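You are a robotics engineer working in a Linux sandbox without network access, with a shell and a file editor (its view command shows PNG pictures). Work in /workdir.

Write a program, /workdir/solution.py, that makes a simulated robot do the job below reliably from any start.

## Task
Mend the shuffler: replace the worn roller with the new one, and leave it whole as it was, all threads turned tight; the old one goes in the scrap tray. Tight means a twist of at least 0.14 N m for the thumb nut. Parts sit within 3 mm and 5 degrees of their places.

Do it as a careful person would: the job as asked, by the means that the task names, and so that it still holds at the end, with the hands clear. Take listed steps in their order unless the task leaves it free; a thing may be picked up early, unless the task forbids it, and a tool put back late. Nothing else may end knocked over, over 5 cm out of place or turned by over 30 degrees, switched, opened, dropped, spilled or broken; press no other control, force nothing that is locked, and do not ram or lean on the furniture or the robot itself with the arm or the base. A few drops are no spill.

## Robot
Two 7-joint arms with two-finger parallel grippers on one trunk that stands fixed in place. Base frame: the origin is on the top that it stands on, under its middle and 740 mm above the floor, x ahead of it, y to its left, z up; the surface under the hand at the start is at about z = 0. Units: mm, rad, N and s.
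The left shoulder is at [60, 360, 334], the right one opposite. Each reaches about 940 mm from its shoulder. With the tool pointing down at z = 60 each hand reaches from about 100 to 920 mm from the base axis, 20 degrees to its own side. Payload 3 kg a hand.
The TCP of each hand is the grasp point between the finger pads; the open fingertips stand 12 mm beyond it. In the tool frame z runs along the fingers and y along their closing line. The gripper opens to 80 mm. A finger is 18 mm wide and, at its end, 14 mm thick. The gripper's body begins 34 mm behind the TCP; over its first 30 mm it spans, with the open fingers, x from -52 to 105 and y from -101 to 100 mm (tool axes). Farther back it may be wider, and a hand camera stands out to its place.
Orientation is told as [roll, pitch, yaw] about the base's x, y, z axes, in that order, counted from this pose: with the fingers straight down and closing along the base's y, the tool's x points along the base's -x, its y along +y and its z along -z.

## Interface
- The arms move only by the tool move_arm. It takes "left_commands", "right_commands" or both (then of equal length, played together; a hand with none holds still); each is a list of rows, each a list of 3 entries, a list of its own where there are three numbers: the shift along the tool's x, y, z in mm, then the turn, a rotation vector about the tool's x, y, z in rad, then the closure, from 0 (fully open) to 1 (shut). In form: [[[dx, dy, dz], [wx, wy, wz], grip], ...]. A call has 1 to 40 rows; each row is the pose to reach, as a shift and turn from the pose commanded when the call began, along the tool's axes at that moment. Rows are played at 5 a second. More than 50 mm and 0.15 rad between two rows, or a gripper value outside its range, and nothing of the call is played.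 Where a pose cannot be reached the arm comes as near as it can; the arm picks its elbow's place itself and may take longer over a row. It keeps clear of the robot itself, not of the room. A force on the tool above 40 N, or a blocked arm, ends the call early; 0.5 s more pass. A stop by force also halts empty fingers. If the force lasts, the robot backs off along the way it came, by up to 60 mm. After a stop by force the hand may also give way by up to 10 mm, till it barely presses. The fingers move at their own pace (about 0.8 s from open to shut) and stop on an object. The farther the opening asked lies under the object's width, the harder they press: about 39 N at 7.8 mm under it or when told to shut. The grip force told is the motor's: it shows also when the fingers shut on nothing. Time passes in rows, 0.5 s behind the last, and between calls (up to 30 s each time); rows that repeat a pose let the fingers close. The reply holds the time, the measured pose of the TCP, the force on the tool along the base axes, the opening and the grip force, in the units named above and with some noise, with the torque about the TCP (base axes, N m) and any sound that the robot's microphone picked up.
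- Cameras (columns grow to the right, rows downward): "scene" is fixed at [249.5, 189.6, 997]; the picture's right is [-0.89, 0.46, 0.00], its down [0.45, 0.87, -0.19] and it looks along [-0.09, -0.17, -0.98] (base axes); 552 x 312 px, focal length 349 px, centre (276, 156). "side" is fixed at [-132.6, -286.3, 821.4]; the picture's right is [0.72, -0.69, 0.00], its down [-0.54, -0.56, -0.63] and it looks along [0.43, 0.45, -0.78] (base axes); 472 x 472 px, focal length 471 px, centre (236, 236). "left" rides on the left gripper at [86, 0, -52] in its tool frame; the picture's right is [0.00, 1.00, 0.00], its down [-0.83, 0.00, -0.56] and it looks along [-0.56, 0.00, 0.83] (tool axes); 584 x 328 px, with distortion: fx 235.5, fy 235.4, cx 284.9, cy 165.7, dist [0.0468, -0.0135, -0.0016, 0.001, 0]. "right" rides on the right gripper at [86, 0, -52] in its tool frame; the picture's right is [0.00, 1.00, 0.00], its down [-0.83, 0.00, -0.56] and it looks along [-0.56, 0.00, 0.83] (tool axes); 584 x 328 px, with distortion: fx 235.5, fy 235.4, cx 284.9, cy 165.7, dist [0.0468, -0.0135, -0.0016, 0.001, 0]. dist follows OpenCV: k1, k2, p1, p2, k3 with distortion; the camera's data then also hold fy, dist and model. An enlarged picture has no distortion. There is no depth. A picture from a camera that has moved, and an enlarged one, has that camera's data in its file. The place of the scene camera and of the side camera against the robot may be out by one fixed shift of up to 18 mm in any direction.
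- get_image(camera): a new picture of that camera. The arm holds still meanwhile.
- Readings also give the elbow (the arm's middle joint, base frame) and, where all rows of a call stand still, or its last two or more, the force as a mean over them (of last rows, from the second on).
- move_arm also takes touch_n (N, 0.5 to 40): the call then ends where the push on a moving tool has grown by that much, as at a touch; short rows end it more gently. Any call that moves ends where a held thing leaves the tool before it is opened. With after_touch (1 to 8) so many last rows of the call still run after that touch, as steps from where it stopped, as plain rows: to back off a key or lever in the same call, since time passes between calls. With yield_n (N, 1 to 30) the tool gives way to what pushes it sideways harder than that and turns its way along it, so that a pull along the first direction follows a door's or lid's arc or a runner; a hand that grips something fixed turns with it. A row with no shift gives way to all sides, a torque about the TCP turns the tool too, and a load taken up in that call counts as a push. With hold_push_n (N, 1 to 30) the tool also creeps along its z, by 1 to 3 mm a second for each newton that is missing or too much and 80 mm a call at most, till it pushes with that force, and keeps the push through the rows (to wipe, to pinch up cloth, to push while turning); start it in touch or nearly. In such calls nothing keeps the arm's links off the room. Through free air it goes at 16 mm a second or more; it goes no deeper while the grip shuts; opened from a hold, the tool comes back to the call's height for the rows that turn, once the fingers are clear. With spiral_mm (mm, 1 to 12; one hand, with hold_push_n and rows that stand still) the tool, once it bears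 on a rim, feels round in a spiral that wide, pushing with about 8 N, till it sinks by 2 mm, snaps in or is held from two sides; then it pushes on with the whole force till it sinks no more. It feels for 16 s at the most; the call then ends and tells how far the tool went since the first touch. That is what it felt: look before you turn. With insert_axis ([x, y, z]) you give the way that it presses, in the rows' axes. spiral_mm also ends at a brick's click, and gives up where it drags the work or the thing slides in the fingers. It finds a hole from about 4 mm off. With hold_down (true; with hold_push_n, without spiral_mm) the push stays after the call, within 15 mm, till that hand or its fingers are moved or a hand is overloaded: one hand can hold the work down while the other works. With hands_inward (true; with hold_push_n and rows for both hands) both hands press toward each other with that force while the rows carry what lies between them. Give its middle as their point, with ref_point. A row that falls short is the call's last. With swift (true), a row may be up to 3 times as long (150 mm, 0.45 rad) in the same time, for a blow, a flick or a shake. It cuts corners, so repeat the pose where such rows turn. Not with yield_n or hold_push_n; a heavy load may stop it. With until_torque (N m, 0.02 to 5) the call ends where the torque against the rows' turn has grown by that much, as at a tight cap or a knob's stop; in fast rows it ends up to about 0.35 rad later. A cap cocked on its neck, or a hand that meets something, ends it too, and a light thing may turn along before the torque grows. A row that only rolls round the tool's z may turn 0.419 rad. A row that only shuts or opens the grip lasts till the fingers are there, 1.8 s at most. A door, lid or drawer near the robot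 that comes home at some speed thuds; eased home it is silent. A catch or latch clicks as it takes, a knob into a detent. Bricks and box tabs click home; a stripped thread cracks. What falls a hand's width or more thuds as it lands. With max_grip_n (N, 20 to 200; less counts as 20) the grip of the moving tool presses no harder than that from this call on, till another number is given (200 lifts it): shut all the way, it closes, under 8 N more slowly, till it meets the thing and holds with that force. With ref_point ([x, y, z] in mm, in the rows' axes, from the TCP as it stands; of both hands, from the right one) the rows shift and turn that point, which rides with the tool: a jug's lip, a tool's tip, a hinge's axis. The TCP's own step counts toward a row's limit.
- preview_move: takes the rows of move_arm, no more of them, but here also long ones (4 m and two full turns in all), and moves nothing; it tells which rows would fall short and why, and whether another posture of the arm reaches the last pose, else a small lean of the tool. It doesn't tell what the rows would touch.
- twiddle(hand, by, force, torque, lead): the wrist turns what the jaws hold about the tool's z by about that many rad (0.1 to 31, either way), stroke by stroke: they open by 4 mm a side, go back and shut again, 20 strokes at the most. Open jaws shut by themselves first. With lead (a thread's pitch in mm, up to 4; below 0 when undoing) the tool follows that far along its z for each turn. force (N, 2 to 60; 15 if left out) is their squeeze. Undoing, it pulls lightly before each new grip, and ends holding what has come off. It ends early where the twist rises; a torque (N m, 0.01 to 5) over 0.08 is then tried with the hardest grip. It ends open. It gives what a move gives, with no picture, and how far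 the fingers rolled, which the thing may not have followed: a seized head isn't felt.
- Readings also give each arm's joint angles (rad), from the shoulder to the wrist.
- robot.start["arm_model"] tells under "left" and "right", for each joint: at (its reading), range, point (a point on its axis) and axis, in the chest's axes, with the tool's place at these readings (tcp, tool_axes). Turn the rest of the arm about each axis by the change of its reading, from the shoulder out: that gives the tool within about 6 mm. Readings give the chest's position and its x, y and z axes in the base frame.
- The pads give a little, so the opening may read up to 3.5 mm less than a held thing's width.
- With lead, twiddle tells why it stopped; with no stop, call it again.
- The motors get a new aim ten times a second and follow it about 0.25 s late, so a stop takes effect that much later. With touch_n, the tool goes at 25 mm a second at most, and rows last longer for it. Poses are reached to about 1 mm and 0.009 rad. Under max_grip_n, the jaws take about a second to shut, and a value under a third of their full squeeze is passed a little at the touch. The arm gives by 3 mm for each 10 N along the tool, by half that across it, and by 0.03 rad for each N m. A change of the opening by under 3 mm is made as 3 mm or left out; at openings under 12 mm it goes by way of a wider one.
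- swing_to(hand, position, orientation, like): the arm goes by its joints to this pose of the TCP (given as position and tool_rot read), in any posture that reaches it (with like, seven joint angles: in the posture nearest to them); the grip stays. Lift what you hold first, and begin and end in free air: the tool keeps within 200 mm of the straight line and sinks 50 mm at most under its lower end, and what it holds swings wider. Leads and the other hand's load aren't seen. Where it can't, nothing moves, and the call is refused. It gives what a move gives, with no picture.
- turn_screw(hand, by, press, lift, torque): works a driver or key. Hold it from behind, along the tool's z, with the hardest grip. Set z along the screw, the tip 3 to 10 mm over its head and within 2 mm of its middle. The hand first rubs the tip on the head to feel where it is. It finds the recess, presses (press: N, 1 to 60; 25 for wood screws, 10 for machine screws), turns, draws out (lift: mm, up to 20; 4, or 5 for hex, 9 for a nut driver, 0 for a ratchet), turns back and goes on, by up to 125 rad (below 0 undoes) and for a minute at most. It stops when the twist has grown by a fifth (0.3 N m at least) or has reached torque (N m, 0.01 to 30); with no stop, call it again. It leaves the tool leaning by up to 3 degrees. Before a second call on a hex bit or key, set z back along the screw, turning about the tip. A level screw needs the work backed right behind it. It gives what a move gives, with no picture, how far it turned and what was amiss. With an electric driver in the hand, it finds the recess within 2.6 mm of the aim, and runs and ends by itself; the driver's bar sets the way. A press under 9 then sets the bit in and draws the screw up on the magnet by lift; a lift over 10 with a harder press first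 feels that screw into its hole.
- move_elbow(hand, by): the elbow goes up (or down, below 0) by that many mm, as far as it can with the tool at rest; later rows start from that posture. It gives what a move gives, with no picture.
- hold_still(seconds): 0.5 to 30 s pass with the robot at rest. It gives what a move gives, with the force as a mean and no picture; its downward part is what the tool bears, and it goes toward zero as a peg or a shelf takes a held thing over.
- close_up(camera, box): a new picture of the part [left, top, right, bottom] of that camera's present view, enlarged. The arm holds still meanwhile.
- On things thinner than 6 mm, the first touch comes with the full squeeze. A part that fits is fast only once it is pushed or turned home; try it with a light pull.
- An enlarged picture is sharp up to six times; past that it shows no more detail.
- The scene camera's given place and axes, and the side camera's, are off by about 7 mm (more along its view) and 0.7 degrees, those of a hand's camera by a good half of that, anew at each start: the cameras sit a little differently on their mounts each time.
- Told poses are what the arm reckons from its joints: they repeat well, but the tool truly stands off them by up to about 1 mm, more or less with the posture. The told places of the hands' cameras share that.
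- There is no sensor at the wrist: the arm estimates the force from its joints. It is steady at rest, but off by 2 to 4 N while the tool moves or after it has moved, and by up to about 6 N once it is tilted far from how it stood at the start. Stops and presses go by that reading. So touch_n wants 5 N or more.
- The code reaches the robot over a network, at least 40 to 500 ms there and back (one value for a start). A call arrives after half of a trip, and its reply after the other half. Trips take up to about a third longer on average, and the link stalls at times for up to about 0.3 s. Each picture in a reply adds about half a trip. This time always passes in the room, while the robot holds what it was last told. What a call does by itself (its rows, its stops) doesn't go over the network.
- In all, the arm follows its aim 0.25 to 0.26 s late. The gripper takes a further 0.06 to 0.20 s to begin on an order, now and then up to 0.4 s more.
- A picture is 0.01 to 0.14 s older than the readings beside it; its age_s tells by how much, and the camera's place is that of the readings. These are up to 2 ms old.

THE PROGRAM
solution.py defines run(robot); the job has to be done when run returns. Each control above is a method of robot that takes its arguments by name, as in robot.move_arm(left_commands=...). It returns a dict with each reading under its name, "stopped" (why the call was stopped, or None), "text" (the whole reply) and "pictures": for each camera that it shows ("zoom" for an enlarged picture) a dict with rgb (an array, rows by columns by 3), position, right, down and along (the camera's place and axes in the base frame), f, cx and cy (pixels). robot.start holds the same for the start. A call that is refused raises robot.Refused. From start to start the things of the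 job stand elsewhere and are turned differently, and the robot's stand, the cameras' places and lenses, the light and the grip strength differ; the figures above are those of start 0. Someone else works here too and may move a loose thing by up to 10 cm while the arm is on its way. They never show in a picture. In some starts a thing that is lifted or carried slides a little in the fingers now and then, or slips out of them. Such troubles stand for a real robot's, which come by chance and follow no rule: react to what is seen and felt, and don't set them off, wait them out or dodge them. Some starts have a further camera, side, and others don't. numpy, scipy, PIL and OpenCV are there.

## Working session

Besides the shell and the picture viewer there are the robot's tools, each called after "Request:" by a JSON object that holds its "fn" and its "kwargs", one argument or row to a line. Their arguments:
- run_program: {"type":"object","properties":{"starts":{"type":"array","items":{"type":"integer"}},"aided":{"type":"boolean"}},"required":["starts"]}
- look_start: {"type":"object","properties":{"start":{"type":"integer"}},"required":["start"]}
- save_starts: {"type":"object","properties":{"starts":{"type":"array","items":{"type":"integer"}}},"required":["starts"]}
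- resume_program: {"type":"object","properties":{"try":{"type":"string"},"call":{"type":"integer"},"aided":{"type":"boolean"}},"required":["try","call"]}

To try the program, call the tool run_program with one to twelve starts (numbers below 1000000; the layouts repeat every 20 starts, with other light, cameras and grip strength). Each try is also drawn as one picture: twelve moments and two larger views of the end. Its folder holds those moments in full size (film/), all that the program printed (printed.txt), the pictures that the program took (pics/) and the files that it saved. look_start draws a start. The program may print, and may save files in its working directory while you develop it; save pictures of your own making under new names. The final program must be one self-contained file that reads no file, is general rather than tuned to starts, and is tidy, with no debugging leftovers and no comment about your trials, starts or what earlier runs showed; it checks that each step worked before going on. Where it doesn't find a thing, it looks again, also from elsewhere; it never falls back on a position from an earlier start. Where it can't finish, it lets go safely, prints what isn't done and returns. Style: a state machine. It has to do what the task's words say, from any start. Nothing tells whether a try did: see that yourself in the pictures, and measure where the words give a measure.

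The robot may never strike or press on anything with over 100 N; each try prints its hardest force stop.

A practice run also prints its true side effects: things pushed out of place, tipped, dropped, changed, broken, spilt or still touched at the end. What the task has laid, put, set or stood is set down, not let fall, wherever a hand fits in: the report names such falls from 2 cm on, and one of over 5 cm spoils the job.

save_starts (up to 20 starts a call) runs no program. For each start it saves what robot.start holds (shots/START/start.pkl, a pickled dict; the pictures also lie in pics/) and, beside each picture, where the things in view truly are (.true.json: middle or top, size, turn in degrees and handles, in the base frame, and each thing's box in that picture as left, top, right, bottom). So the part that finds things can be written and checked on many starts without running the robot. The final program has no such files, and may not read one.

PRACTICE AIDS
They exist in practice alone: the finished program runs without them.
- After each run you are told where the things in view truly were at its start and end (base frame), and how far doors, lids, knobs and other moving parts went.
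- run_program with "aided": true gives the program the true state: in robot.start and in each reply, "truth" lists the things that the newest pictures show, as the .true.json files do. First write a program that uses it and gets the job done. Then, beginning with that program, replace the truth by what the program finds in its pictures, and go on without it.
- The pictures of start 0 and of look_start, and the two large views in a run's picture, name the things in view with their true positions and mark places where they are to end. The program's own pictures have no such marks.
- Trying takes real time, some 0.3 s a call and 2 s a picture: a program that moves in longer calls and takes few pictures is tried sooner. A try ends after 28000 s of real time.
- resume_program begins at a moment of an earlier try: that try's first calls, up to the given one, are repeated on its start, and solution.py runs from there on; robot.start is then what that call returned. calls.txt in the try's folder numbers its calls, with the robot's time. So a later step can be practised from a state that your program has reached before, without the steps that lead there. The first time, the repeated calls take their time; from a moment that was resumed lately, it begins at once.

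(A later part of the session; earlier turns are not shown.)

```bash
cd /workdir && cat src/c_arm.py src/d_world.py
```

```text
# ---------------------------------------------------------------- the arm

# A stance is the tool's [x, y, z, roll, pitch, yaw] as the robot tells it, with the yaw unwrapped.
TOOL_DOWN = pose(turn=np.pi * Y)
OPENING = 80.0
YAW_RANGE = (-1.95, 3.5)
FOLDED, STRETCHED = 218.0, 700.0
ROLLED_OVER = 2.2


class Retry(Exception):
    """A step did not work out; the state is entered again."""


class NoWay(Retry):
    """None of the poses in question can be reached."""


def tool_at(stance):
    return pose(stance[:3], Rotation.from_euler("xyz", stance[3:]).as_rotvec()) @ TOOL_DOWN


def stance_of(tool, yaw):
    """The stance of this tool pose whose yaw is nearest to the given one."""
    stance = np.r_[tool[:3, 3], Rotation.from_matrix((tool @ TOOL_DOWN)[:3, :3]).as_euler("xyz")]
    stance[5] = yaw + wrap(stance[5] - yaw)
    return stance


def raised(stance, by):
    return stance + np.r_[0, 0, by, 0, 0, 0]


def backed(stance, by):
    return stance - np.r_[by * tool_at(stance)[:3, 2], 0, 0, 0]


def between(stances, step, turn, sink=np.inf):
    """Stances along straight lines through the given ones, without the first, in steps no larger than these."""
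    out = []
    for a, b in zip(stances, stances[1:]):
        count = int(max(length((b - a)[:3]) / step, np.abs((b - a)[3:]).sum() / turn, (a - b)[2] / sink)) + 1
        out += [a + (b - a) * k / count for k in range(1, count + 1)]
    return out


class Arm:
    """One arm and its last readings. Moves are made from where the tool was last measured."""

    def __init__(self, robot, side):
        self.robot, self.side, self.reply = robot, side, robot.start
        self.shoulder = np.array(robot.start["arm_model"][side]["point"][1]) + robot.start["chest position"]
        self.closure = 0.0

    def read(self, name):
        return np.array(self.reply[f"{self.side}_{name}"], float)

    @property
    def width(self):
        return float(self.read("grip_width"))

    @property
    def stance(self):
        stance = np.r_[self.read("position"), self.read("tool_rot")]
        roll, bend, turn = self.read("joint angles")[4:]
        yaw = self.bearing(stance) - roll * np.cos(bend) - turn
        stance[5] = yaw + wrap(stance[5] - yaw)
        return stance

    @property
    def place(self):
        return tool_at(self.stance)

    def bearing(self, point):
        return np.arctan2(point[1] - self.shoulder[1], point[0] - self.shoulder[0])

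    def span(self, stance):
        """The distance from the shoulder to the wrist."""
        along = tool_at(stance)[:3, 2]
        inward = self.shoulder - (stance[:3] - 207 * along)
        return length(inward - 88 * unit(inward - along * (inward @ along)))

    def stance_for(self, tool):
        """The stance of this tool pose, or None where the wrist can't turn so far or the arm folds too tightly."""
        middle = self.bearing(tool[:3, 3]) + np.mean(YAW_RANGE)
        stance = stance_of(tool, middle)
        turns = tool[2, 2] < -0.3 and abs(stance[5] - middle) < np.ptp(YAW_RANGE) / 2
        return stance if turns and FOLDED + 12 < self.span(stance) < STRETCHED else None

    def call(self, name, **arguments):
        self.reply = getattr(self.robot, name)(**arguments)
        return self.reply["stopped"]

    def rows(self, stances):
        here, rows, last = inverse(self.place), [], np.zeros(3)
        for stance in stances:
            shift, turn = np.split(twist_of(here @ tool_at(stance)), 2)
            last = min(turn, turn - 2 * np.pi * unit(turn), key=lambda other: length(other - last))
            rows.append([shift.tolist(), last.tolist(), self.closure])
        return rows

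    def play(self, rows, **options):
        return self.call("move_arm", **{f"{self.side}_commands": rows}, **options)

    def reaches(self, stances):
        stances = between([self.stance] + list(stances), 250, 0.8)
        rows = self.rows(stances[::-(len(stances) // 41 + 1)][::-1])
        return "fall short" not in self.robot.preview_move(**{f"{self.side}_commands": rows})["text"]

    def move(self, stances, step=45.0, rest=1, **options):
        """Go through the stances, slowly where the way leads down. Tells why the arm stopped early, or None."""
        todo = between([self.stance] + list(stances), step, 0.14, 15.0)
        todo += todo[-1:] * rest
        while todo:
            batch = list(itertools.takewhile(lambda stance: abs(stance[5] - todo[0][5]) < 2.7, todo[:40]))
            stopped = self.play(self.rows(batch), **options)
            if stopped or length((self.stance - batch[-1])[:3]) > 12:
                return stopped or "the arm fell short"
            todo = todo[len(batch):]
        return None

    def open_to(self, width):
        self.closure = float(np.clip(1 - width / OPENING, 0, 1))
        return self.play([[[0, 0, 0], [0, 0, 0], self.closure]] * 2)

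    def straighten(self):
        """Bring the elbow back up where it has sagged to one side. Where the forearm has rolled over, turn
        the whole arm up about its shoulder, and swing it into its usual posture there."""
        here = self.stance
        ahead = unit((backed(here, 207)[:3] - self.shoulder) * (1, 1, 0))
        if abs(self.read("joint angles")[4]) > ROLLED_OVER:
            arc = [pose(self.shoulder, angle * np.cross(ahead, Z)) @ pose(-self.shoulder) @ self.place
                   for angle in np.linspace(0, max(330 - here[2], 0) / 450, 5)]
            if self.move([stance_of(tool, here[5]) for tool in arc], step=15.0, touch_n=15):
                raise Retry("the arm can't get free")
            bearing = float(self.bearing(here))
            self.call("swing_to", hand=self.side, position=[*(self.shoulder + 400 * ahead)[:2].tolist(), 400],
                      orientation=[0, 0, float(wrap(bearing + 0.8))], like=[bearing, -0.3, 0, 2.3, 0, 1.1, -0.8])
        elif abs(np.cross(Z, ahead) @ (self.read("elbow") - self.shoulder)) > 90:
            self.call("move_elbow", hand=self.side, by=300)

    def settle(self):
        return self.call("hold_still", seconds=0.5)


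# ---------------------------------------------------------------- what is known of the things

class Thing:
    """A part. Its pose is told in the frame of its carrier: another thing, the arm, or the table (None).
    The key is the colour by which it is found. Its levels are the heights at which it can stand, and its
    level is None while it lies in some other way. A round part has an axis. Its seat is its pose on the
    shuffler, and mounted there it may look different."""

    def __init__(self, name, solids, key=None, levels=(0.0,), axis=None, carrier=None, local=None, mounted=None):
        self.name, self.key, self.axis = name, key, axis
        self.levels, self.level = levels, levels[0]
        self.carrier, self.local, self.seat = carrier, local, local
        self.bare, self.mounted = solids, mounted or solids
        step = max(3.0, np.ptp(edge_points(solids, 10), axis=0).max() / 30)
        top, colours = top_view(solids, step)
        self.cloud = np.vstack([edge_points(solids, step), top[colours != "table"]])

    @property
    def solids(self):
        return self.mounted if isinstance(self.carrier, Thing) else self.bare

    @property
    def known(self):
        return self.local is not None and getattr(self.carrier, "known", True)

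    @property
    def place(self):
        return self.local if self.carrier is None else self.carrier.place @ self.local

    def put(self, place, carrier=None):
        self.carrier = carrier
        self.local = place if carrier is None else inverse(carrier.place) @ place

    def lie(self, place):
        """Note that it lies loose. Near a pose in which it can stand, it is taken to stand."""
        if self.axis is not None:
            place = levelled(place, self.axis)
        level = min(self.levels, key=lambda z: abs(z - place[2, 3]))
        self.level = level if abs(level - place[2, 3]) < 2.5 and place[2, 2] > np.cos(0.15) else None
        self.put(place if self.level is None else upright(*place[:2, 3], level, yaw_of(place)))

    def steady(self, spread):
        """The spread without the turn about its axis, which no picture shows."""
        return spread if self.axis is None else spread * np.r_[1, 1, 1, 1.001 - self.axis]


# ---------------------------------------------------------------- moving clear of the things

HUB = np.array([340.0, 20.0])
CEILING = 450.0


class Mover:
    """The right arm among the things that it knows of."""

    def __init__(self, robot):
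        self.robot, self.arm = robot, Arm(robot, "right")
        self.things, self.portable = [], []
        self.lost, self.held_width = None, 0.0
        self.aimed, self.botched = self.arm.stance, []
        outline = edge_points(STAND, 12)
        foot = outline[(outline[:, 2] == 0) & (outline[:, 1] > 200)]
        border = np.array([(FAR_X, y, 0) for y in range(RIGHT_Y, 600, 20)] + [(x, RIGHT_Y, 0) for x in range(0, FAR_X, 20)])
        self.fixtures = np.vstack([outline] + [foot + z * Z for z in range(12, 400, 12)]
                                  + [border + z * Z for z in range(0, 760, 20)])

    @property
    def held(self):
        return next((thing for thing in self.things if thing.carrier is self.arm), None)

    @property
    def berth(self):
        """The room to leave round the things: more with a load, and most while a lost part may lie on any."""
        return 36 if self.lost else 18 if self.held else 11

    def family(self, thing):
        return [thing] + [other for other in self.things if other.carrier is thing]

    def detach(self, thing):
        """What was told in the thing's frame stays where it is."""
        for other in self.family(thing)[1:]:
            other.put(other.place)

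    def around(self, without=()):
        return [thing for thing in self.things if thing.known and thing not in without and thing is not self.held]

    def parts(self, without=()):
        return [(thing.solids, thing.place) for thing in self.around(without)]

    def solids(self, without=()):
        return [solid for solids, T in self.parts(without) for solid in placed(solids, T)]

    def clouds(self, without=()):
        return np.vstack([np.zeros((0, 3))] + [apply(thing.place, thing.cloud) for thing in self.around(without)])

    def obstacles(self, without=()):
        return np.vstack([self.fixtures, self.clouds(without)])

    def clearance(self, obstacles, margin, width=None):
        """A test of stances: the fingers keep this margin from the obstacles and the table, the hand 2 mm more.
        The load counts with the fingers, unless these are to be taken at another width."""
        tips = fingers(self.arm.width if width is None else width)
        if self.held and width is None:
            tips += placed(self.held.solids, self.held.local)
        groups = [(solids, edge_points(solids, 12), need) for solids, need in ((tips, margin), (HAND, margin + 2))]

        def clear(stance):
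            tool = tool_at(stance)
            if any((points @ tool[2, :3]).min() + tool[2, 3] < need for _, points, need in groups):
                return False
            near = apply(inverse(tool), obstacles[length(obstacles - stance[:3]) < 300])
            for solids, points, need in groups:
                inside = np.all((near > points.min(axis=0) - need) & (near < points.max(axis=0) + need), axis=1)
                if gap(solids, near[inside]) < need:
                    return False
            return True
        return clear

    def skim(self, corners, clear):
        """The way through the corners, lifted over what stands in it; None where that is too high."""
        way = np.array(corners[:1] + between(corners, 20, 0.15))
        for stance in way:
            while not clear(stance):
                stance[2] += 15
                if stance[2] > CEILING:
                    return None
        way[:, 2] = maximum_filter1d(way[:, 2], 3)
        return way

    def route(self, goal, onward=()):
        """A clear way to the goal from which the arm also reaches the onward stances; only its last leg is narrow.
        A load is carried low. Where the straight way fails, the hand does its turning nearer to the middle of the
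        table, and at last it first steps away from the left arm."""
        here, clouds = self.arm.stance, self.clouds()
        roomy, narrow = (self.clearance(clouds, margin) for margin in (self.berth, 2))
        off_fixtures = self.clearance(self.fixtures, 0)
        height = (min if self.held else max)(here[2], goal[2])
        for rise, swerve, sidestep in ((0, 0, 0), (0, 110, 0), (60, 170, 0), (150, 230, 0), (0, 110, 35)):
            start = here + np.r_[sidestep * unit(here[:2] - LEFT_BASE), 0, 0, 0, 0]
            up, over = raised(start, height + rise - start[2]), raised(goal, height + rise - goal[2])
            for stance in (up, over):
                stance[:2] += unit(HUB - stance[:2]) * min(swerve, length(HUB - stance[:2]))
            way = self.skim([start, up, over, goal] if swerve else [up, over], roomy)
            if way is None or not all(off_fixtures(stance) and self.arm.span(stance) > FOLDED for stance in way[1:]):
                continue
            way[0, 2], way[-1, 2] = max(way[0, 2], start[2]), max(way[-1, 2], goal[2])
            bends = np.r_[True, length(np.diff(way, 2, axis=0)) > 1e-6, True]
            aside = between([here, start], 8, 1) if sidestep else []
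            descent = between([way[-1], goal], 10, 1)
            path = [*aside, *way[bends], [way[-1], *itertools.takewhile(roomy, descent)][-1], goal]
            if all(map(narrow, aside + descent)) and self.arm.reaches(path + list(onward)):
                return path
        return None

    def go(self, stances, **options):
        stopped = self.arm.move(stances, **options)
        self.check_load()
        if stopped:
            raise Retry(f"the arm stopped on its way: {stopped}")

    def feel(self, goal, force=5.0, step=3.0):
        """Go slowly toward the goal until something is in the way; a stop that doesn't repeat is passed.
        Tells how far the goal is off."""
        for _ in range(4):
            before = self.arm.stance
            stopped = self.arm.move([goal], step=step, rest=0, touch_n=force)
            self.check_load()
            after = self.arm.stance
            if not stopped or length((after - before)[:3]) < 1 or length((after - goal)[:3]) < 5:
                break
        return length((after - goal)[:3])

    def visit(self, options):
        """Go to the first of the options that can be reached; one that has gone wrong before comes last. Each is
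        a list of stances, of which only the first is gone to, and a tag that the caller gets back."""
        def untried():
            for option in itertools.islice(options, 40):
                if any(length((option[0][-1] - other) * (1, 1, 1, 60, 60, 60)) < 7 for other in self.botched):
                    tried.append(option)
                else:
                    yield option

        tried = []
        self.arm.straighten()
        self.check_load()
        for stances, tag in itertools.chain(untried(), tried):
            path = self.route(stances[0], stances[1:])
            if path:
                self.aimed = stances[-1]
                self.go(path[:-1])
                if path[-2][2] > path[-1][2] + 1 and self.feel(path[-1], force=8.0, step=5.0) > 5:
                    raise Retry("something is in the way")
                return tag
        raise NoWay("there is no clear way there")

    def check_load(self):
        thing = self.held
        if thing and (self.arm.width < self.held_width - 4 or "left the tool" in (self.arm.reply["stopped"] or "")):
            self.lose(thing)
            raise Retry(f"the {thing.name} slipped out of the fingers")

    def lose(self, thing):
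        """Note that the thing has to be sought; till then it is taken to lie right under its last place."""
        self.detach(thing)
        place = thing.place
        floor = heights(self.parts([thing]), place[None, :3, 3])[0]
        thing.lie(upright(*place[:2, 3], floor + thing.levels[-1], yaw_of(place)))
        self.lost = thing


# ---------------------------------------------------------------- looking

CAMERA_TILT = 0.598
LOOKOUTS = np.array([(335, -60, 400, 0, 0.4, 1.3), (335, 180, 400, 0, 0.4, 1.3), (300, 280, 310, 0, 0, 1.7),
                     (240, 60, 380, 0, 0.2, 2.4), (500, 0, 400, 0, 0.2, 0.6), (440, -280, 400, 0, 0.4, 0.2)])
# How high the middle of a fallen part is over what it lies on, and turns that it may have taken.
MIDDLE = 11.0
TUMBLES = [tilt * np.array([np.cos(heading), np.sin(heading), 0])
           for tilt, count in ((0, 1), (0.45, 4), (1.45, 12), (np.pi, 1), (2.2, 6))
           for heading in np.arange(count) * 2 * np.pi / count]


class Looker(Mover):
    """The arm with its camera: finds and measures the things."""

    def __init__(self, robot):
        super().__init__(robot)
        self.gains, self.mount = np.ones(3), np.eye(4)
        self.lens = Picture(robot.start["pictures"]["right"], self.gains)
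        self.told_camera = inverse(self.arm.place) @ self.lens.told

    def camera_at(self, tool):
        """The hand camera's geometry with the tool at this pose."""
        self.lens.camera = tool @ self.told_camera @ self.mount
        return self.lens

    def hand_parts(self, tool):
        """The fingers and their load with the tool at this pose."""
        return [(fingers(self.arm.width), tool)] + ([(self.held.solids, tool @ self.held.local)] if self.held else [])

    def model(self, thing):
        """The thing's solids together with those of what it carries."""
        return thing.solids + [solid for other in self.family(thing)[1:] for solid in placed(other.solids, other.local)]

    def focus(self, thing):
        """Points on the thing that a picture of it should show."""
        cloud = thing.cloud[np.abs(thing.cloud[:, 0]) < 67]
        cloud = cloud[cloud[:, 2] > cloud[:, 2].max() - 40]
        return apply(thing.place, cloud[::len(cloud) // 60 + 1])

    def snap(self, points=None, margin=12.0):
        """A picture of the hand camera, enlarged on these points if any are given."""
        self.arm.settle()
        self.check_load()
        lens = self.camera_at(self.arm.place)
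        low, high = np.zeros(2), lens.size
        if points is not None:
            pixels, depth = lens.project(points)
            border = margin * lens.f / max(depth.min(), 50)
            low = np.clip(pixels.min(axis=0) - border, 0, lens.size - 60)
            high = np.clip(pixels.max(axis=0) + border, low + 60, lens.size)
        reply = self.robot.close_up(camera="right", box=[int(v) for v in (*low, *high)])
        return Picture(reply["pictures"]["zoom"], self.gains, self.mount, self.hand_parts(self.arm.place))

    def lookouts(self, stances=LOOKOUTS):
        """Wide pictures from those of the stances that can be reached."""
        for stance in stances:
            path = self.route(stance)
            if path:
                self.go(path)
                yield self.snap()

    def fixed_views(self):
        """Pictures of the cameras that stand in the room."""
        for name, raw in self.robot.start["pictures"].items():
            if name not in ("left", "right"):
                raw = self.robot.close_up(camera=name, box=[0, 0, *raw["rgb"].shape[1::-1]])["pictures"]["zoom"]
                yield Picture(raw, white_balance(Picture(raw, 1.0)))

    def viewpoints(self, thing, taken, slant):
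        """Stances from which the camera sees the thing, best first: near the present yaw, far from the yaws
        taken, and looking at this slant from the vertical."""
        points, options = self.focus(thing), []
        clears = self.clearance(self.clouds(), self.berth), self.clearance(self.fixtures, 10)
        distance, yaw = 135 + 0.5 * np.ptp(points, axis=0)[:2].max(), self.arm.stance[5]
        for turn, pitch, ahead, aside, further in itertools.product(
                np.arange(-8, 8) * np.pi / 8, (0, 0.35, -0.25, 0.65), (0.3, 0.05), (0, 0.5, -0.5), (1, 1.4, 1.9)):
            crowding = sum(max(0, 1.5 - abs(wrap(yaw + turn - other))) for other in taken)
            cost = (0.4 * abs(turn) + 2 * crowding + 0.5 * abs(pitch) + abs(aside) + 2 * further
                    + 2 * abs(CAMERA_TILT - ahead - pitch - slant))
            options.append((cost, yaw + turn, pitch, ahead, aside, further))
        for _, turn, pitch, ahead, aside, further in sorted(options):
            tool = tool_at(np.array([0, 0, 0, 0, pitch, turn]))
            sight = unit(np.array([-np.sin(CAMERA_TILT - ahead), aside, np.cos(CAMERA_TILT - ahead)]))
            tool[:3, 3] = points.mean(axis=0) - apply(tool, self.told_camera[:3, 3] + further * distance * sight)
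            stance = self.arm.stance_for(tool)
            if stance is None or not all(clear(stance) for clear in clears):
                continue
            if self.in_sight(thing, tool) > 0.75:
                yield [stance], None

    def in_sight(self, thing, tool):
        """How much of the thing the camera sees with the tool at this pose; nothing unless all is in the picture."""
        lens, points = self.camera_at(tool), self.focus(thing)
        screens = self.parts(self.family(thing)) + self.hand_parts(tool) + [(STAND, np.eye(4))]
        framed = np.mean(lens.shows(lens.project(points)[0], 8)) > 0.95
        return framed * np.mean(cast(screens, lens.eye, points - lens.eye)[0] > 0.9)

    def view(self, thing, taken, margin=12.0, slant=0.3):
        """A picture of the thing from a side that is not yet among those taken."""
        self.visit(self.viewpoints(thing, taken, slant))
        taken.append(self.arm.stance[5])
        return self.snap(self.focus(thing), margin)

    def fit_thing(self, thing, pictures, guess, spread, reaches, mount=None):
        others = self.parts(self.family(thing))
        return fit(pictures, self.model(thing), guess, thing.steady(spread), others, reaches, mount)

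    def spot(self, thing, pictures):
        """Search pictures, each by itself, for a thing on the table. Tells whether it was found."""
        solids, others = self.model(thing), self.parts(self.family(thing))
        key = "red" if any(solid.colour == "red" for solid in solids) else thing.key
        found, score = best(search([picture], solids, key, others, thing.level or thing.levels[-1])
                            for picture in pictures)
        if score > 0.45:
            thing.lie(found)
        return score > 0.45

    def find(self, thing):
        """Look all over the table for the thing, until a picture shows it."""
        for picture in itertools.chain(self.lookouts(), self.fixed_views()):
            if self.spot(thing, [picture]):
                return
        raise Retry(f"the {thing.name} is not to be seen")

    def likeliest(self, thing, pictures, duds):
        """Of all points just over the table or over what stands on it, the one at which the pictures best agree
        on the thing's colour, and how well from 0 to 1. Look-alikes, duds and hidden points have no say."""
        parts, radius = self.parts([thing]), 0.25 * np.ptp(thing.cloud, axis=0)[:2].min()
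        places = np.array([(x, y, 0.0) for x in range(40, 760, 4) for y in range(-580, 580, 4)])
        places[:, 2] = heights(parts, places) + MIDDLE
        for dud in duds:
            places = places[length(places - dud) > 20]
        alike = [(grown(other.solids, 4), other.place) for other in self.around([thing]) if other.key in (thing.key, "cream")]
        votes, voters = np.zeros((2, len(places)))
        for picture in pictures:
            rays = places - picture.eye
            sees = (picture.shows(picture.project(places)[0]) & np.isinf(cast(alike, picture.eye, rays)[0])
                    & (cast(parts + picture.screens, picture.eye, rays)[0] > 1))
            votes += sees * (picture.patch(thing.key, places, radius) - picture.patch(thing.key, places, 9 * radius))
            voters += sees
        scores = votes / np.maximum(voters, min(len(pictures), 1.6))
        if scores.max(initial=0) <= 0:
            return None, 0.0
        near = length(places - places[scores.argmax()]) < 3 * radius
        return np.average(places[near], 0, np.maximum(scores[near] - 0.5 * scores.max(), 0)), scores.max()

    def locate(self, thing):
        """Find a small part that has fallen or been moved, however it lies and whatever it lies on."""
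        self.lost, duds = thing, []
        for _ in range(8):
            presumed, pictures, taken = apply(thing.place, thing.cloud.mean(axis=0)), [], []
            with contextlib.suppress(NoWay):
                while len(pictures) < 3:
                    pictures.append(self.view(thing, taken, 80, 0.45))
            middle, votes = self.likeliest(thing, pictures, duds)
            near = votes > 0.25 and length(middle - presumed) < 22 + 0.3 * np.ptp(thing.cloud)
            place, share = self.tumbled(thing, pictures, middle) if near else (None, 0.0)
            if share > 0.4:
                self.lost = None
                return thing.lie(place)
            if near or votes < 0.45:
                duds.append(middle if near else presumed)
                wider = itertools.chain(self.lookouts(), self.fixed_views())
                middle, votes = best((self.likeliest(thing, [picture], duds) for picture in wider), enough=0.6)
            if votes < 0.3:
                break
            thing.put(upright(*middle[:2], middle[2] - MIDDLE + thing.levels[-1]))
        raise Retry(f"the {thing.name} is not to be seen")

    def tumbled(self, thing, pictures, middle):
        """The pose near this point that best fits the pictures, and how well; the fits start from the thing
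        turned over in many ways. One that floats, is sunk or strays counts less."""
        def trial(guess):
            found, share, _ = self.fit_thing(thing, pictures, guess, 4 * LOOSE, (10, 7, 5, 3, 2, 1, 1))
            points = apply(found, thing.cloud)
            support = abs(min(points[:, 2].min(), gap(beneath, points))) - np.ptp(thing.levels)
            return found, share - max(support - 4.5, length(points.mean(axis=0) - middle) - 0.7 * size, 0) / 10

        centre, size = thing.cloud.mean(axis=0), length(thing.cloud).max()
        parts, beneath = self.parts([thing]), self.solids([thing])
        rough, score = pose(middle - centre), 0.0
        if thing.axis is not Z:
            found, score = search(pictures, thing.solids, thing.key, parts, middle[2] - MIDDLE + thing.levels[-1])
            rough = found if score and length(apply(found, centre) - middle) < size else rough
        winner = trial(thing.place)
        for _ in range(2):
            guesses = (rough @ pose(centre, turn) @ pose(-centre) for turn in TUMBLES)
            winner = best(itertools.chain([winner], map(trial, guesses)), enough=0.8)
            rough = shifted(rough, apply(winner[0], centre) - apply(rough, centre))
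        return winner

    def confirm(self, thing, picture, earlier=()):
        """Whether the picture shows the thing about where it was. The pose of one that stands is refined."""
        def refit(pictures, guess, reaches):
            return self.fit_thing(thing, pictures, upright(*guess[:2, 3], thing.level, yaw_of(guess)), FLAT, reaches)[:2]

        if thing.level is None:
            return self.fit_thing(thing, [picture], thing.place, LOOSE / 10, WIDENING[0])[1] > 0.3
        found, share = best((refit([picture], thing.place, reaches) for reaches in WIDENING), enough=0.85)
        points = self.focus(thing)
        moved = length(apply(found @ inverse(thing.place), points) - points).max()
        if share < 0.45 or moved > (4 if earlier else 20):
            return False
        if earlier:
            found = refit([*earlier, picture], found, WIDENING[0])[0]
        thing.put(upright(*found[:3, 3], yaw_of(found)))
        return True

    def measure(self, thing, views=2):
        """Measure a loose thing from several sides; seek it where it has moved. Gives the pictures."""
        for attempt in range(4):
            pictures, taken = [], []
            while len(pictures) < views:
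                picture = self.view(thing, taken)
                if not self.confirm(thing, picture, pictures):
                    break
                pictures.append(picture)
            else:
                return pictures
            if attempt < 2 and thing.level is not None and self.spot(thing, [self.snap()]):
                continue
            if thing in self.portable:
                self.lose(thing)
                raise Retry(f"the {thing.name} does not lie as it did")
            self.find(thing)
        raise Retry(f"the {thing.name} could not be measured")

    def glance(self, thing):
        """Bring the thing's pose up to date, from where the hand is if that will do."""
        if not self.confirm(thing, self.snap()):
            self.measure(thing, 1)
```

```bash
cd /workdir && cat src/e_hands.py
```

```text
# ---------------------------------------------------------------- taking, laying and seating parts

HOVER, LIFT = 35.0, 22.0
LOOSENED = 13.0
STEADY = np.cos(0.38)
IN_HAND = np.array([4, 0.2, 4, 0.003, 0.2, 0.003])
# Ways in which a held thing may have slid and turned between the pads.
SLIDES = [pose((x, 0, z), turn * Y) for turn in (0, 0.35, -0.35, 0.7, -0.7) for z in (0, 4, 8) for x in (0, 5, -5)]


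def level_pitch(held):
    """The tool's pitch at which a thing is upright that has this pose in the tool's frame."""
    return np.arctan2(held[0, 2], 1e-3 - held[2, 2])


class Grip:
    """A way to hold a part: the tool's pose in the part's frame, and the widths round the part and, give or take
    the play, on it. The hand may come with a turn that is no part of the hold, such as one round a roller's axis."""

    def __init__(self, tool, opening, width, turn=np.eye(4), play=3.0):
        self.tool, self.opening, self.width, self.turn, self.play = tool, opening, width, turn, play

    def on(self, place):
        return place @ self.turn @ self.tool


class Handler(Looker):
    """The arm with its fingers: takes parts, lays them down and seats them."""

    def approach(self, tool, clear, hover=HOVER):
        """The stances over this tool pose, at it and lifted off it, if the way in is clear."""
        goal = self.arm.stance_for(tool)
        if goal is None or not clear(goal):
            return None
        above = raised(goal, hover) if self.held else backed(goal, hover)
        if self.arm.span(above) < FOLDED + 12 or not all(map(clear, between([goal, above], 12, 1))):
            return None
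        return [above, goal, raised(goal, LIFT)]

    def aim(self, tool):
        return stance_of(tool, self.arm.stance[5])

    def withdraw(self):
        self.go([backed(self.arm.stance, HOVER + 10)])

    def release(self):
        self.arm.open_to(self.held_width + LOOSENED)
        self.withdraw()

    # ------------------------------------------------------------ taking

    def reach_round(self, thing, grips):
        """Bring the open fingers round the thing with the first of the grips that can be had."""
        base = thing.carrier or thing
        pictures = self.measure(base)
        obstacles = self.obstacles([thing])
        clear = functools.cache(lambda width: self.clearance(obstacles, 1, width))
        self.arm.open_to(grips[0].opening)
        options = ((self.approach(grip.on(thing.place), lambda at: clear(grip.opening)(at) and clear(grip.width)(at)), grip)
                   for grip in grips)
        grip = self.visit(option for option in options if option[0])
        if abs(self.arm.width - grip.opening) > 3:
            self.arm.open_to(grip.opening)
        hidden = thing.axis is not None and base is thing and self.in_sight(thing, self.arm.place) < 0.6
        if not hidden and not self.confirm(base, self.snap(self.focus(base)), pictures):
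            raise Retry(f"the {base.name} is not where it was")
        goal = self.aim(grip.on(thing.place))
        if self.feel(backed(goal, 20), force=7.0, step=5.0) > 6 or self.feel(goal, force=7.0, step=5.0) > 3.5:
            self.withdraw()
            raise Retry(f"the fingers met something at the {thing.name}")
        return grip

    def shut_on(self, thing, grip):
        """Shut the fingers, which centre and square the thing between them."""
        self.arm.open_to(0)
        if abs(self.arm.width - grip.width) > grip.play:
            self.arm.open_to(grip.opening)
            self.withdraw()
            raise Retry(f"the fingers did not get the {thing.name}")
        self.held_width = self.arm.width

    def take(self, thing, grips):
        grip = self.reach_round(thing, grips)
        self.shut_on(thing, grip)
        error = twist_of(inverse(self.arm.place) @ grip.on(thing.place))
        self.detach(thing)
        before, fallen = (thing.carrier, thing.local), thing.carrier is None and thing.level is None
        thing.carrier, thing.local = self.arm, pose(error[:3] * (1, 0, 1), error[3:] * Y) @ inverse(grip.tool)
        if not self.lift(self.way_out(thing) if fallen and thing.axis is not None else np.zeros(3)):
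            thing.carrier, thing.local = before
            self.release()
            raise Retry(f"the {thing.name} sticks")

    def way_out(self, thing):
        """The shift along the table that best gets the held thing out from under whatever overhangs it."""
        def snag(shift):
            way = [shift / 2 + 2 * Z] + [shift + z * Z for z in range(2, 24, 3)]
            return max(-gap(solids, np.vstack([points + step for step in way])), 0) + length(shift) / 20

        solids, points = self.solids(), apply(thing.place, thing.cloud)
        return min((apply(upright(0, 0, 0, yaw), reach * X) for reach in (0, 7, 14) for yaw in TWELFTHS), key=snag)

    def lift(self, shift=np.zeros(3)):
        """Shift the held thing and lift it clear, or leave it where it is if it resists. Tells whether it came."""
        gripped = self.arm.stance
        aside = gripped + np.r_[shift, 0, 0, 0]
        stopped = self.arm.move([raised(aside, 2), raised(aside, LIFT)], step=4.0, rest=0, touch_n=9.0)
        self.check_load()
        stuck = stopped and self.arm.stance[2] < gripped[2] + LIFT - 5
        if stuck:
            self.go([gripped], step=3.0)
        return not stuck

    def check_hold(self):
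        """Measure how the held thing sits in the fingers, where it may have slid."""
        thing = self.held
        picture, tool = self.snap(apply(thing.place, thing.cloud)), self.arm.place
        picture.screens = picture.screens[:1]
        solids, others, points = placed(thing.solids, thing.local), self.parts(), apply(thing.local, thing.cloud)

        def trial(slide):
            found, share, _ = fit([picture], solids, tool @ slide, IN_HAND, others, (4, 2, 1, 1))
            return found, share - length(apply(found, points) - apply(tool, points)).mean() / 60

        found, score = best(map(trial, SLIDES), enough=0.6)
        if score > 0.42:
            thing.put(found @ thing.local, self.arm)

    # ------------------------------------------------------------ setting down

    def carry(self, places, hover, base=None, pictures=()):
        """Bring the held thing over the first of these places, on the base or the table, that can be had.
        Gives that place and the stance in which the thing is there."""
        def tool(place):
            return (base.place @ place if base else place) @ inverse(thing.local)

        thing = self.held
        self.check_hold()
        shut, loose = (self.clearance(self.obstacles(), 1, min(self.held_width + by, OPENING)) for by in (0, LOOSENED))
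        options = ((self.approach(tool(place), lambda at: loose(at) and shut(at), hover), place) for place in places)
        place = self.visit(option for option in options if option[0])
        if base and not self.confirm(base, self.snap(), pictures):
            raise Retry(f"the {base.name} is not where it was")
        self.check_hold()
        return place, self.aim(tool(place))

    def free_spots(self, thing):
        """Some points of the table with room for the held thing. Those come first that are handy, leave the hand
        room and don't take the thing over the others."""
        obstacles, size, here = self.obstacles(), length(thing.cloud[:, :2]).max(), thing.place[:2, 3]
        spots = np.array([(x, y) for x in range(180, 560, 20) for y in range(-420, 300, 20)], float)
        gaps = np.array([length(obstacles[:, :2] - spot) for spot in spots]) - size
        cramped = np.maximum(35 + 0.35 * np.minimum(obstacles[:, 2], 300) - gaps, 0).max(axis=1)
        strained = np.maximum(np.abs(length(spots - self.arm.shoulder[:2]) - 490) - 90, 0)
        over = np.mean(KDTree(obstacles[:, :2]).query(np.linspace(here, spots, 20))[0] < 15, axis=0)
        costs, chosen = length(spots - HUB) + 3 * strained + 20 * cramped + 3 * over * length(spots - here), []
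        for k in np.argsort(costs):
            if len(chosen) < 12 and gaps[k].min() > 12 and all(length(spots[k] - other) > 55 for other in chosen):
                chosen.append(spots[k])
        return chosen

    def layings(self, spots, floor, frame=np.eye(4)):
        """Poses of the held thing, within the frame, over the spots with its lowest point on the floor. It is
        tilted no more than the hand needs, and turned as little as may be."""
        thing, level = self.held, level_pitch(self.held.local)
        pitches = sorted([level, *np.arange(-0.52, 0.95, 0.07)], key=lambda pitch: abs(wrap(pitch - level)))
        for pitch, spot in itertools.product(pitches, spots):
            yaws = self.arm.bearing(apply(frame, (*spot, 0))) + np.linspace(*YAW_RANGE, 15)[1:-1]
            for yaw in yaws[np.argsort(np.abs(yaws - self.arm.stance[5]))]:
                place = tool_at(np.array([0, 0, 0, 0, pitch, yaw - yaw_of(frame)])) @ thing.local
                place[:3, 3] = *spot, floor - (thing.cloud @ place[2, :3]).min()
                yield place

    def lay(self, places, base=None, pictures=()):
        """Set the held thing down at one of the places, and see how it lies there."""
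        thing = self.held
        _, goal = self.carry(places, 45, base, pictures)
        if self.feel(raised(goal, -6)) > 15:
            if self.arm.reply["stopped"] and not base:
                solids = placed(thing.solids, np.eye(4), "plain")
                self.things.append(Thing("something", solids, local=shifted(thing.place, -10 * Z)))
            self.go([raised(self.arm.stance, 35)])
            raise Retry(f"the {thing.name} does not come down")
        place = thing.place
        if place[2, 2] > STEADY:
            place = upright(*place[:2, 3], thing.levels[-1] + (TRAY_FLOOR if base else 0), yaw_of(place))
        thing.lie(place)
        self.release()
        if thing.level is None:
            self.locate(thing)
        else:
            self.measure(thing, 1)

    def lay_aside(self):
        self.lay(self.layings(self.free_spots(self.held), 0.0))

    def seat(self, base, pictures, seats, entry):
        """Lower the held thing into the first of these seats on the base that can be had; it enters a seat
        this far above it. Where the hold suits none of them, the thing is laid aside to be taken anew."""
        thing = self.held
        try:
            _, goal = self.carry(seats, entry + 25, base, pictures)
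        except NoWay:
            self.lay_aside()
            raise Retry(f"the {thing.name} has to be taken another way")
        self.feel(raised(goal, entry + 4), force=8.0, step=4.0)
        self.feel(raised(goal, -6), step=2.0)
        if self.arm.stance[2] - goal[2] > 2.5:
            down = self.arm.place[:3, :3].T @ -Z
            self.arm.play(self.arm.rows([self.arm.stance]), hold_push_n=8, spiral_mm=3, insert_axis=down.tolist())
            self.check_load()
        if not -4.5 < self.arm.stance[2] - goal[2] < 2.5:
            self.go([raised(goal, entry + 25)])
            raise Retry(f"the {thing.name} does not go into its seat")
```

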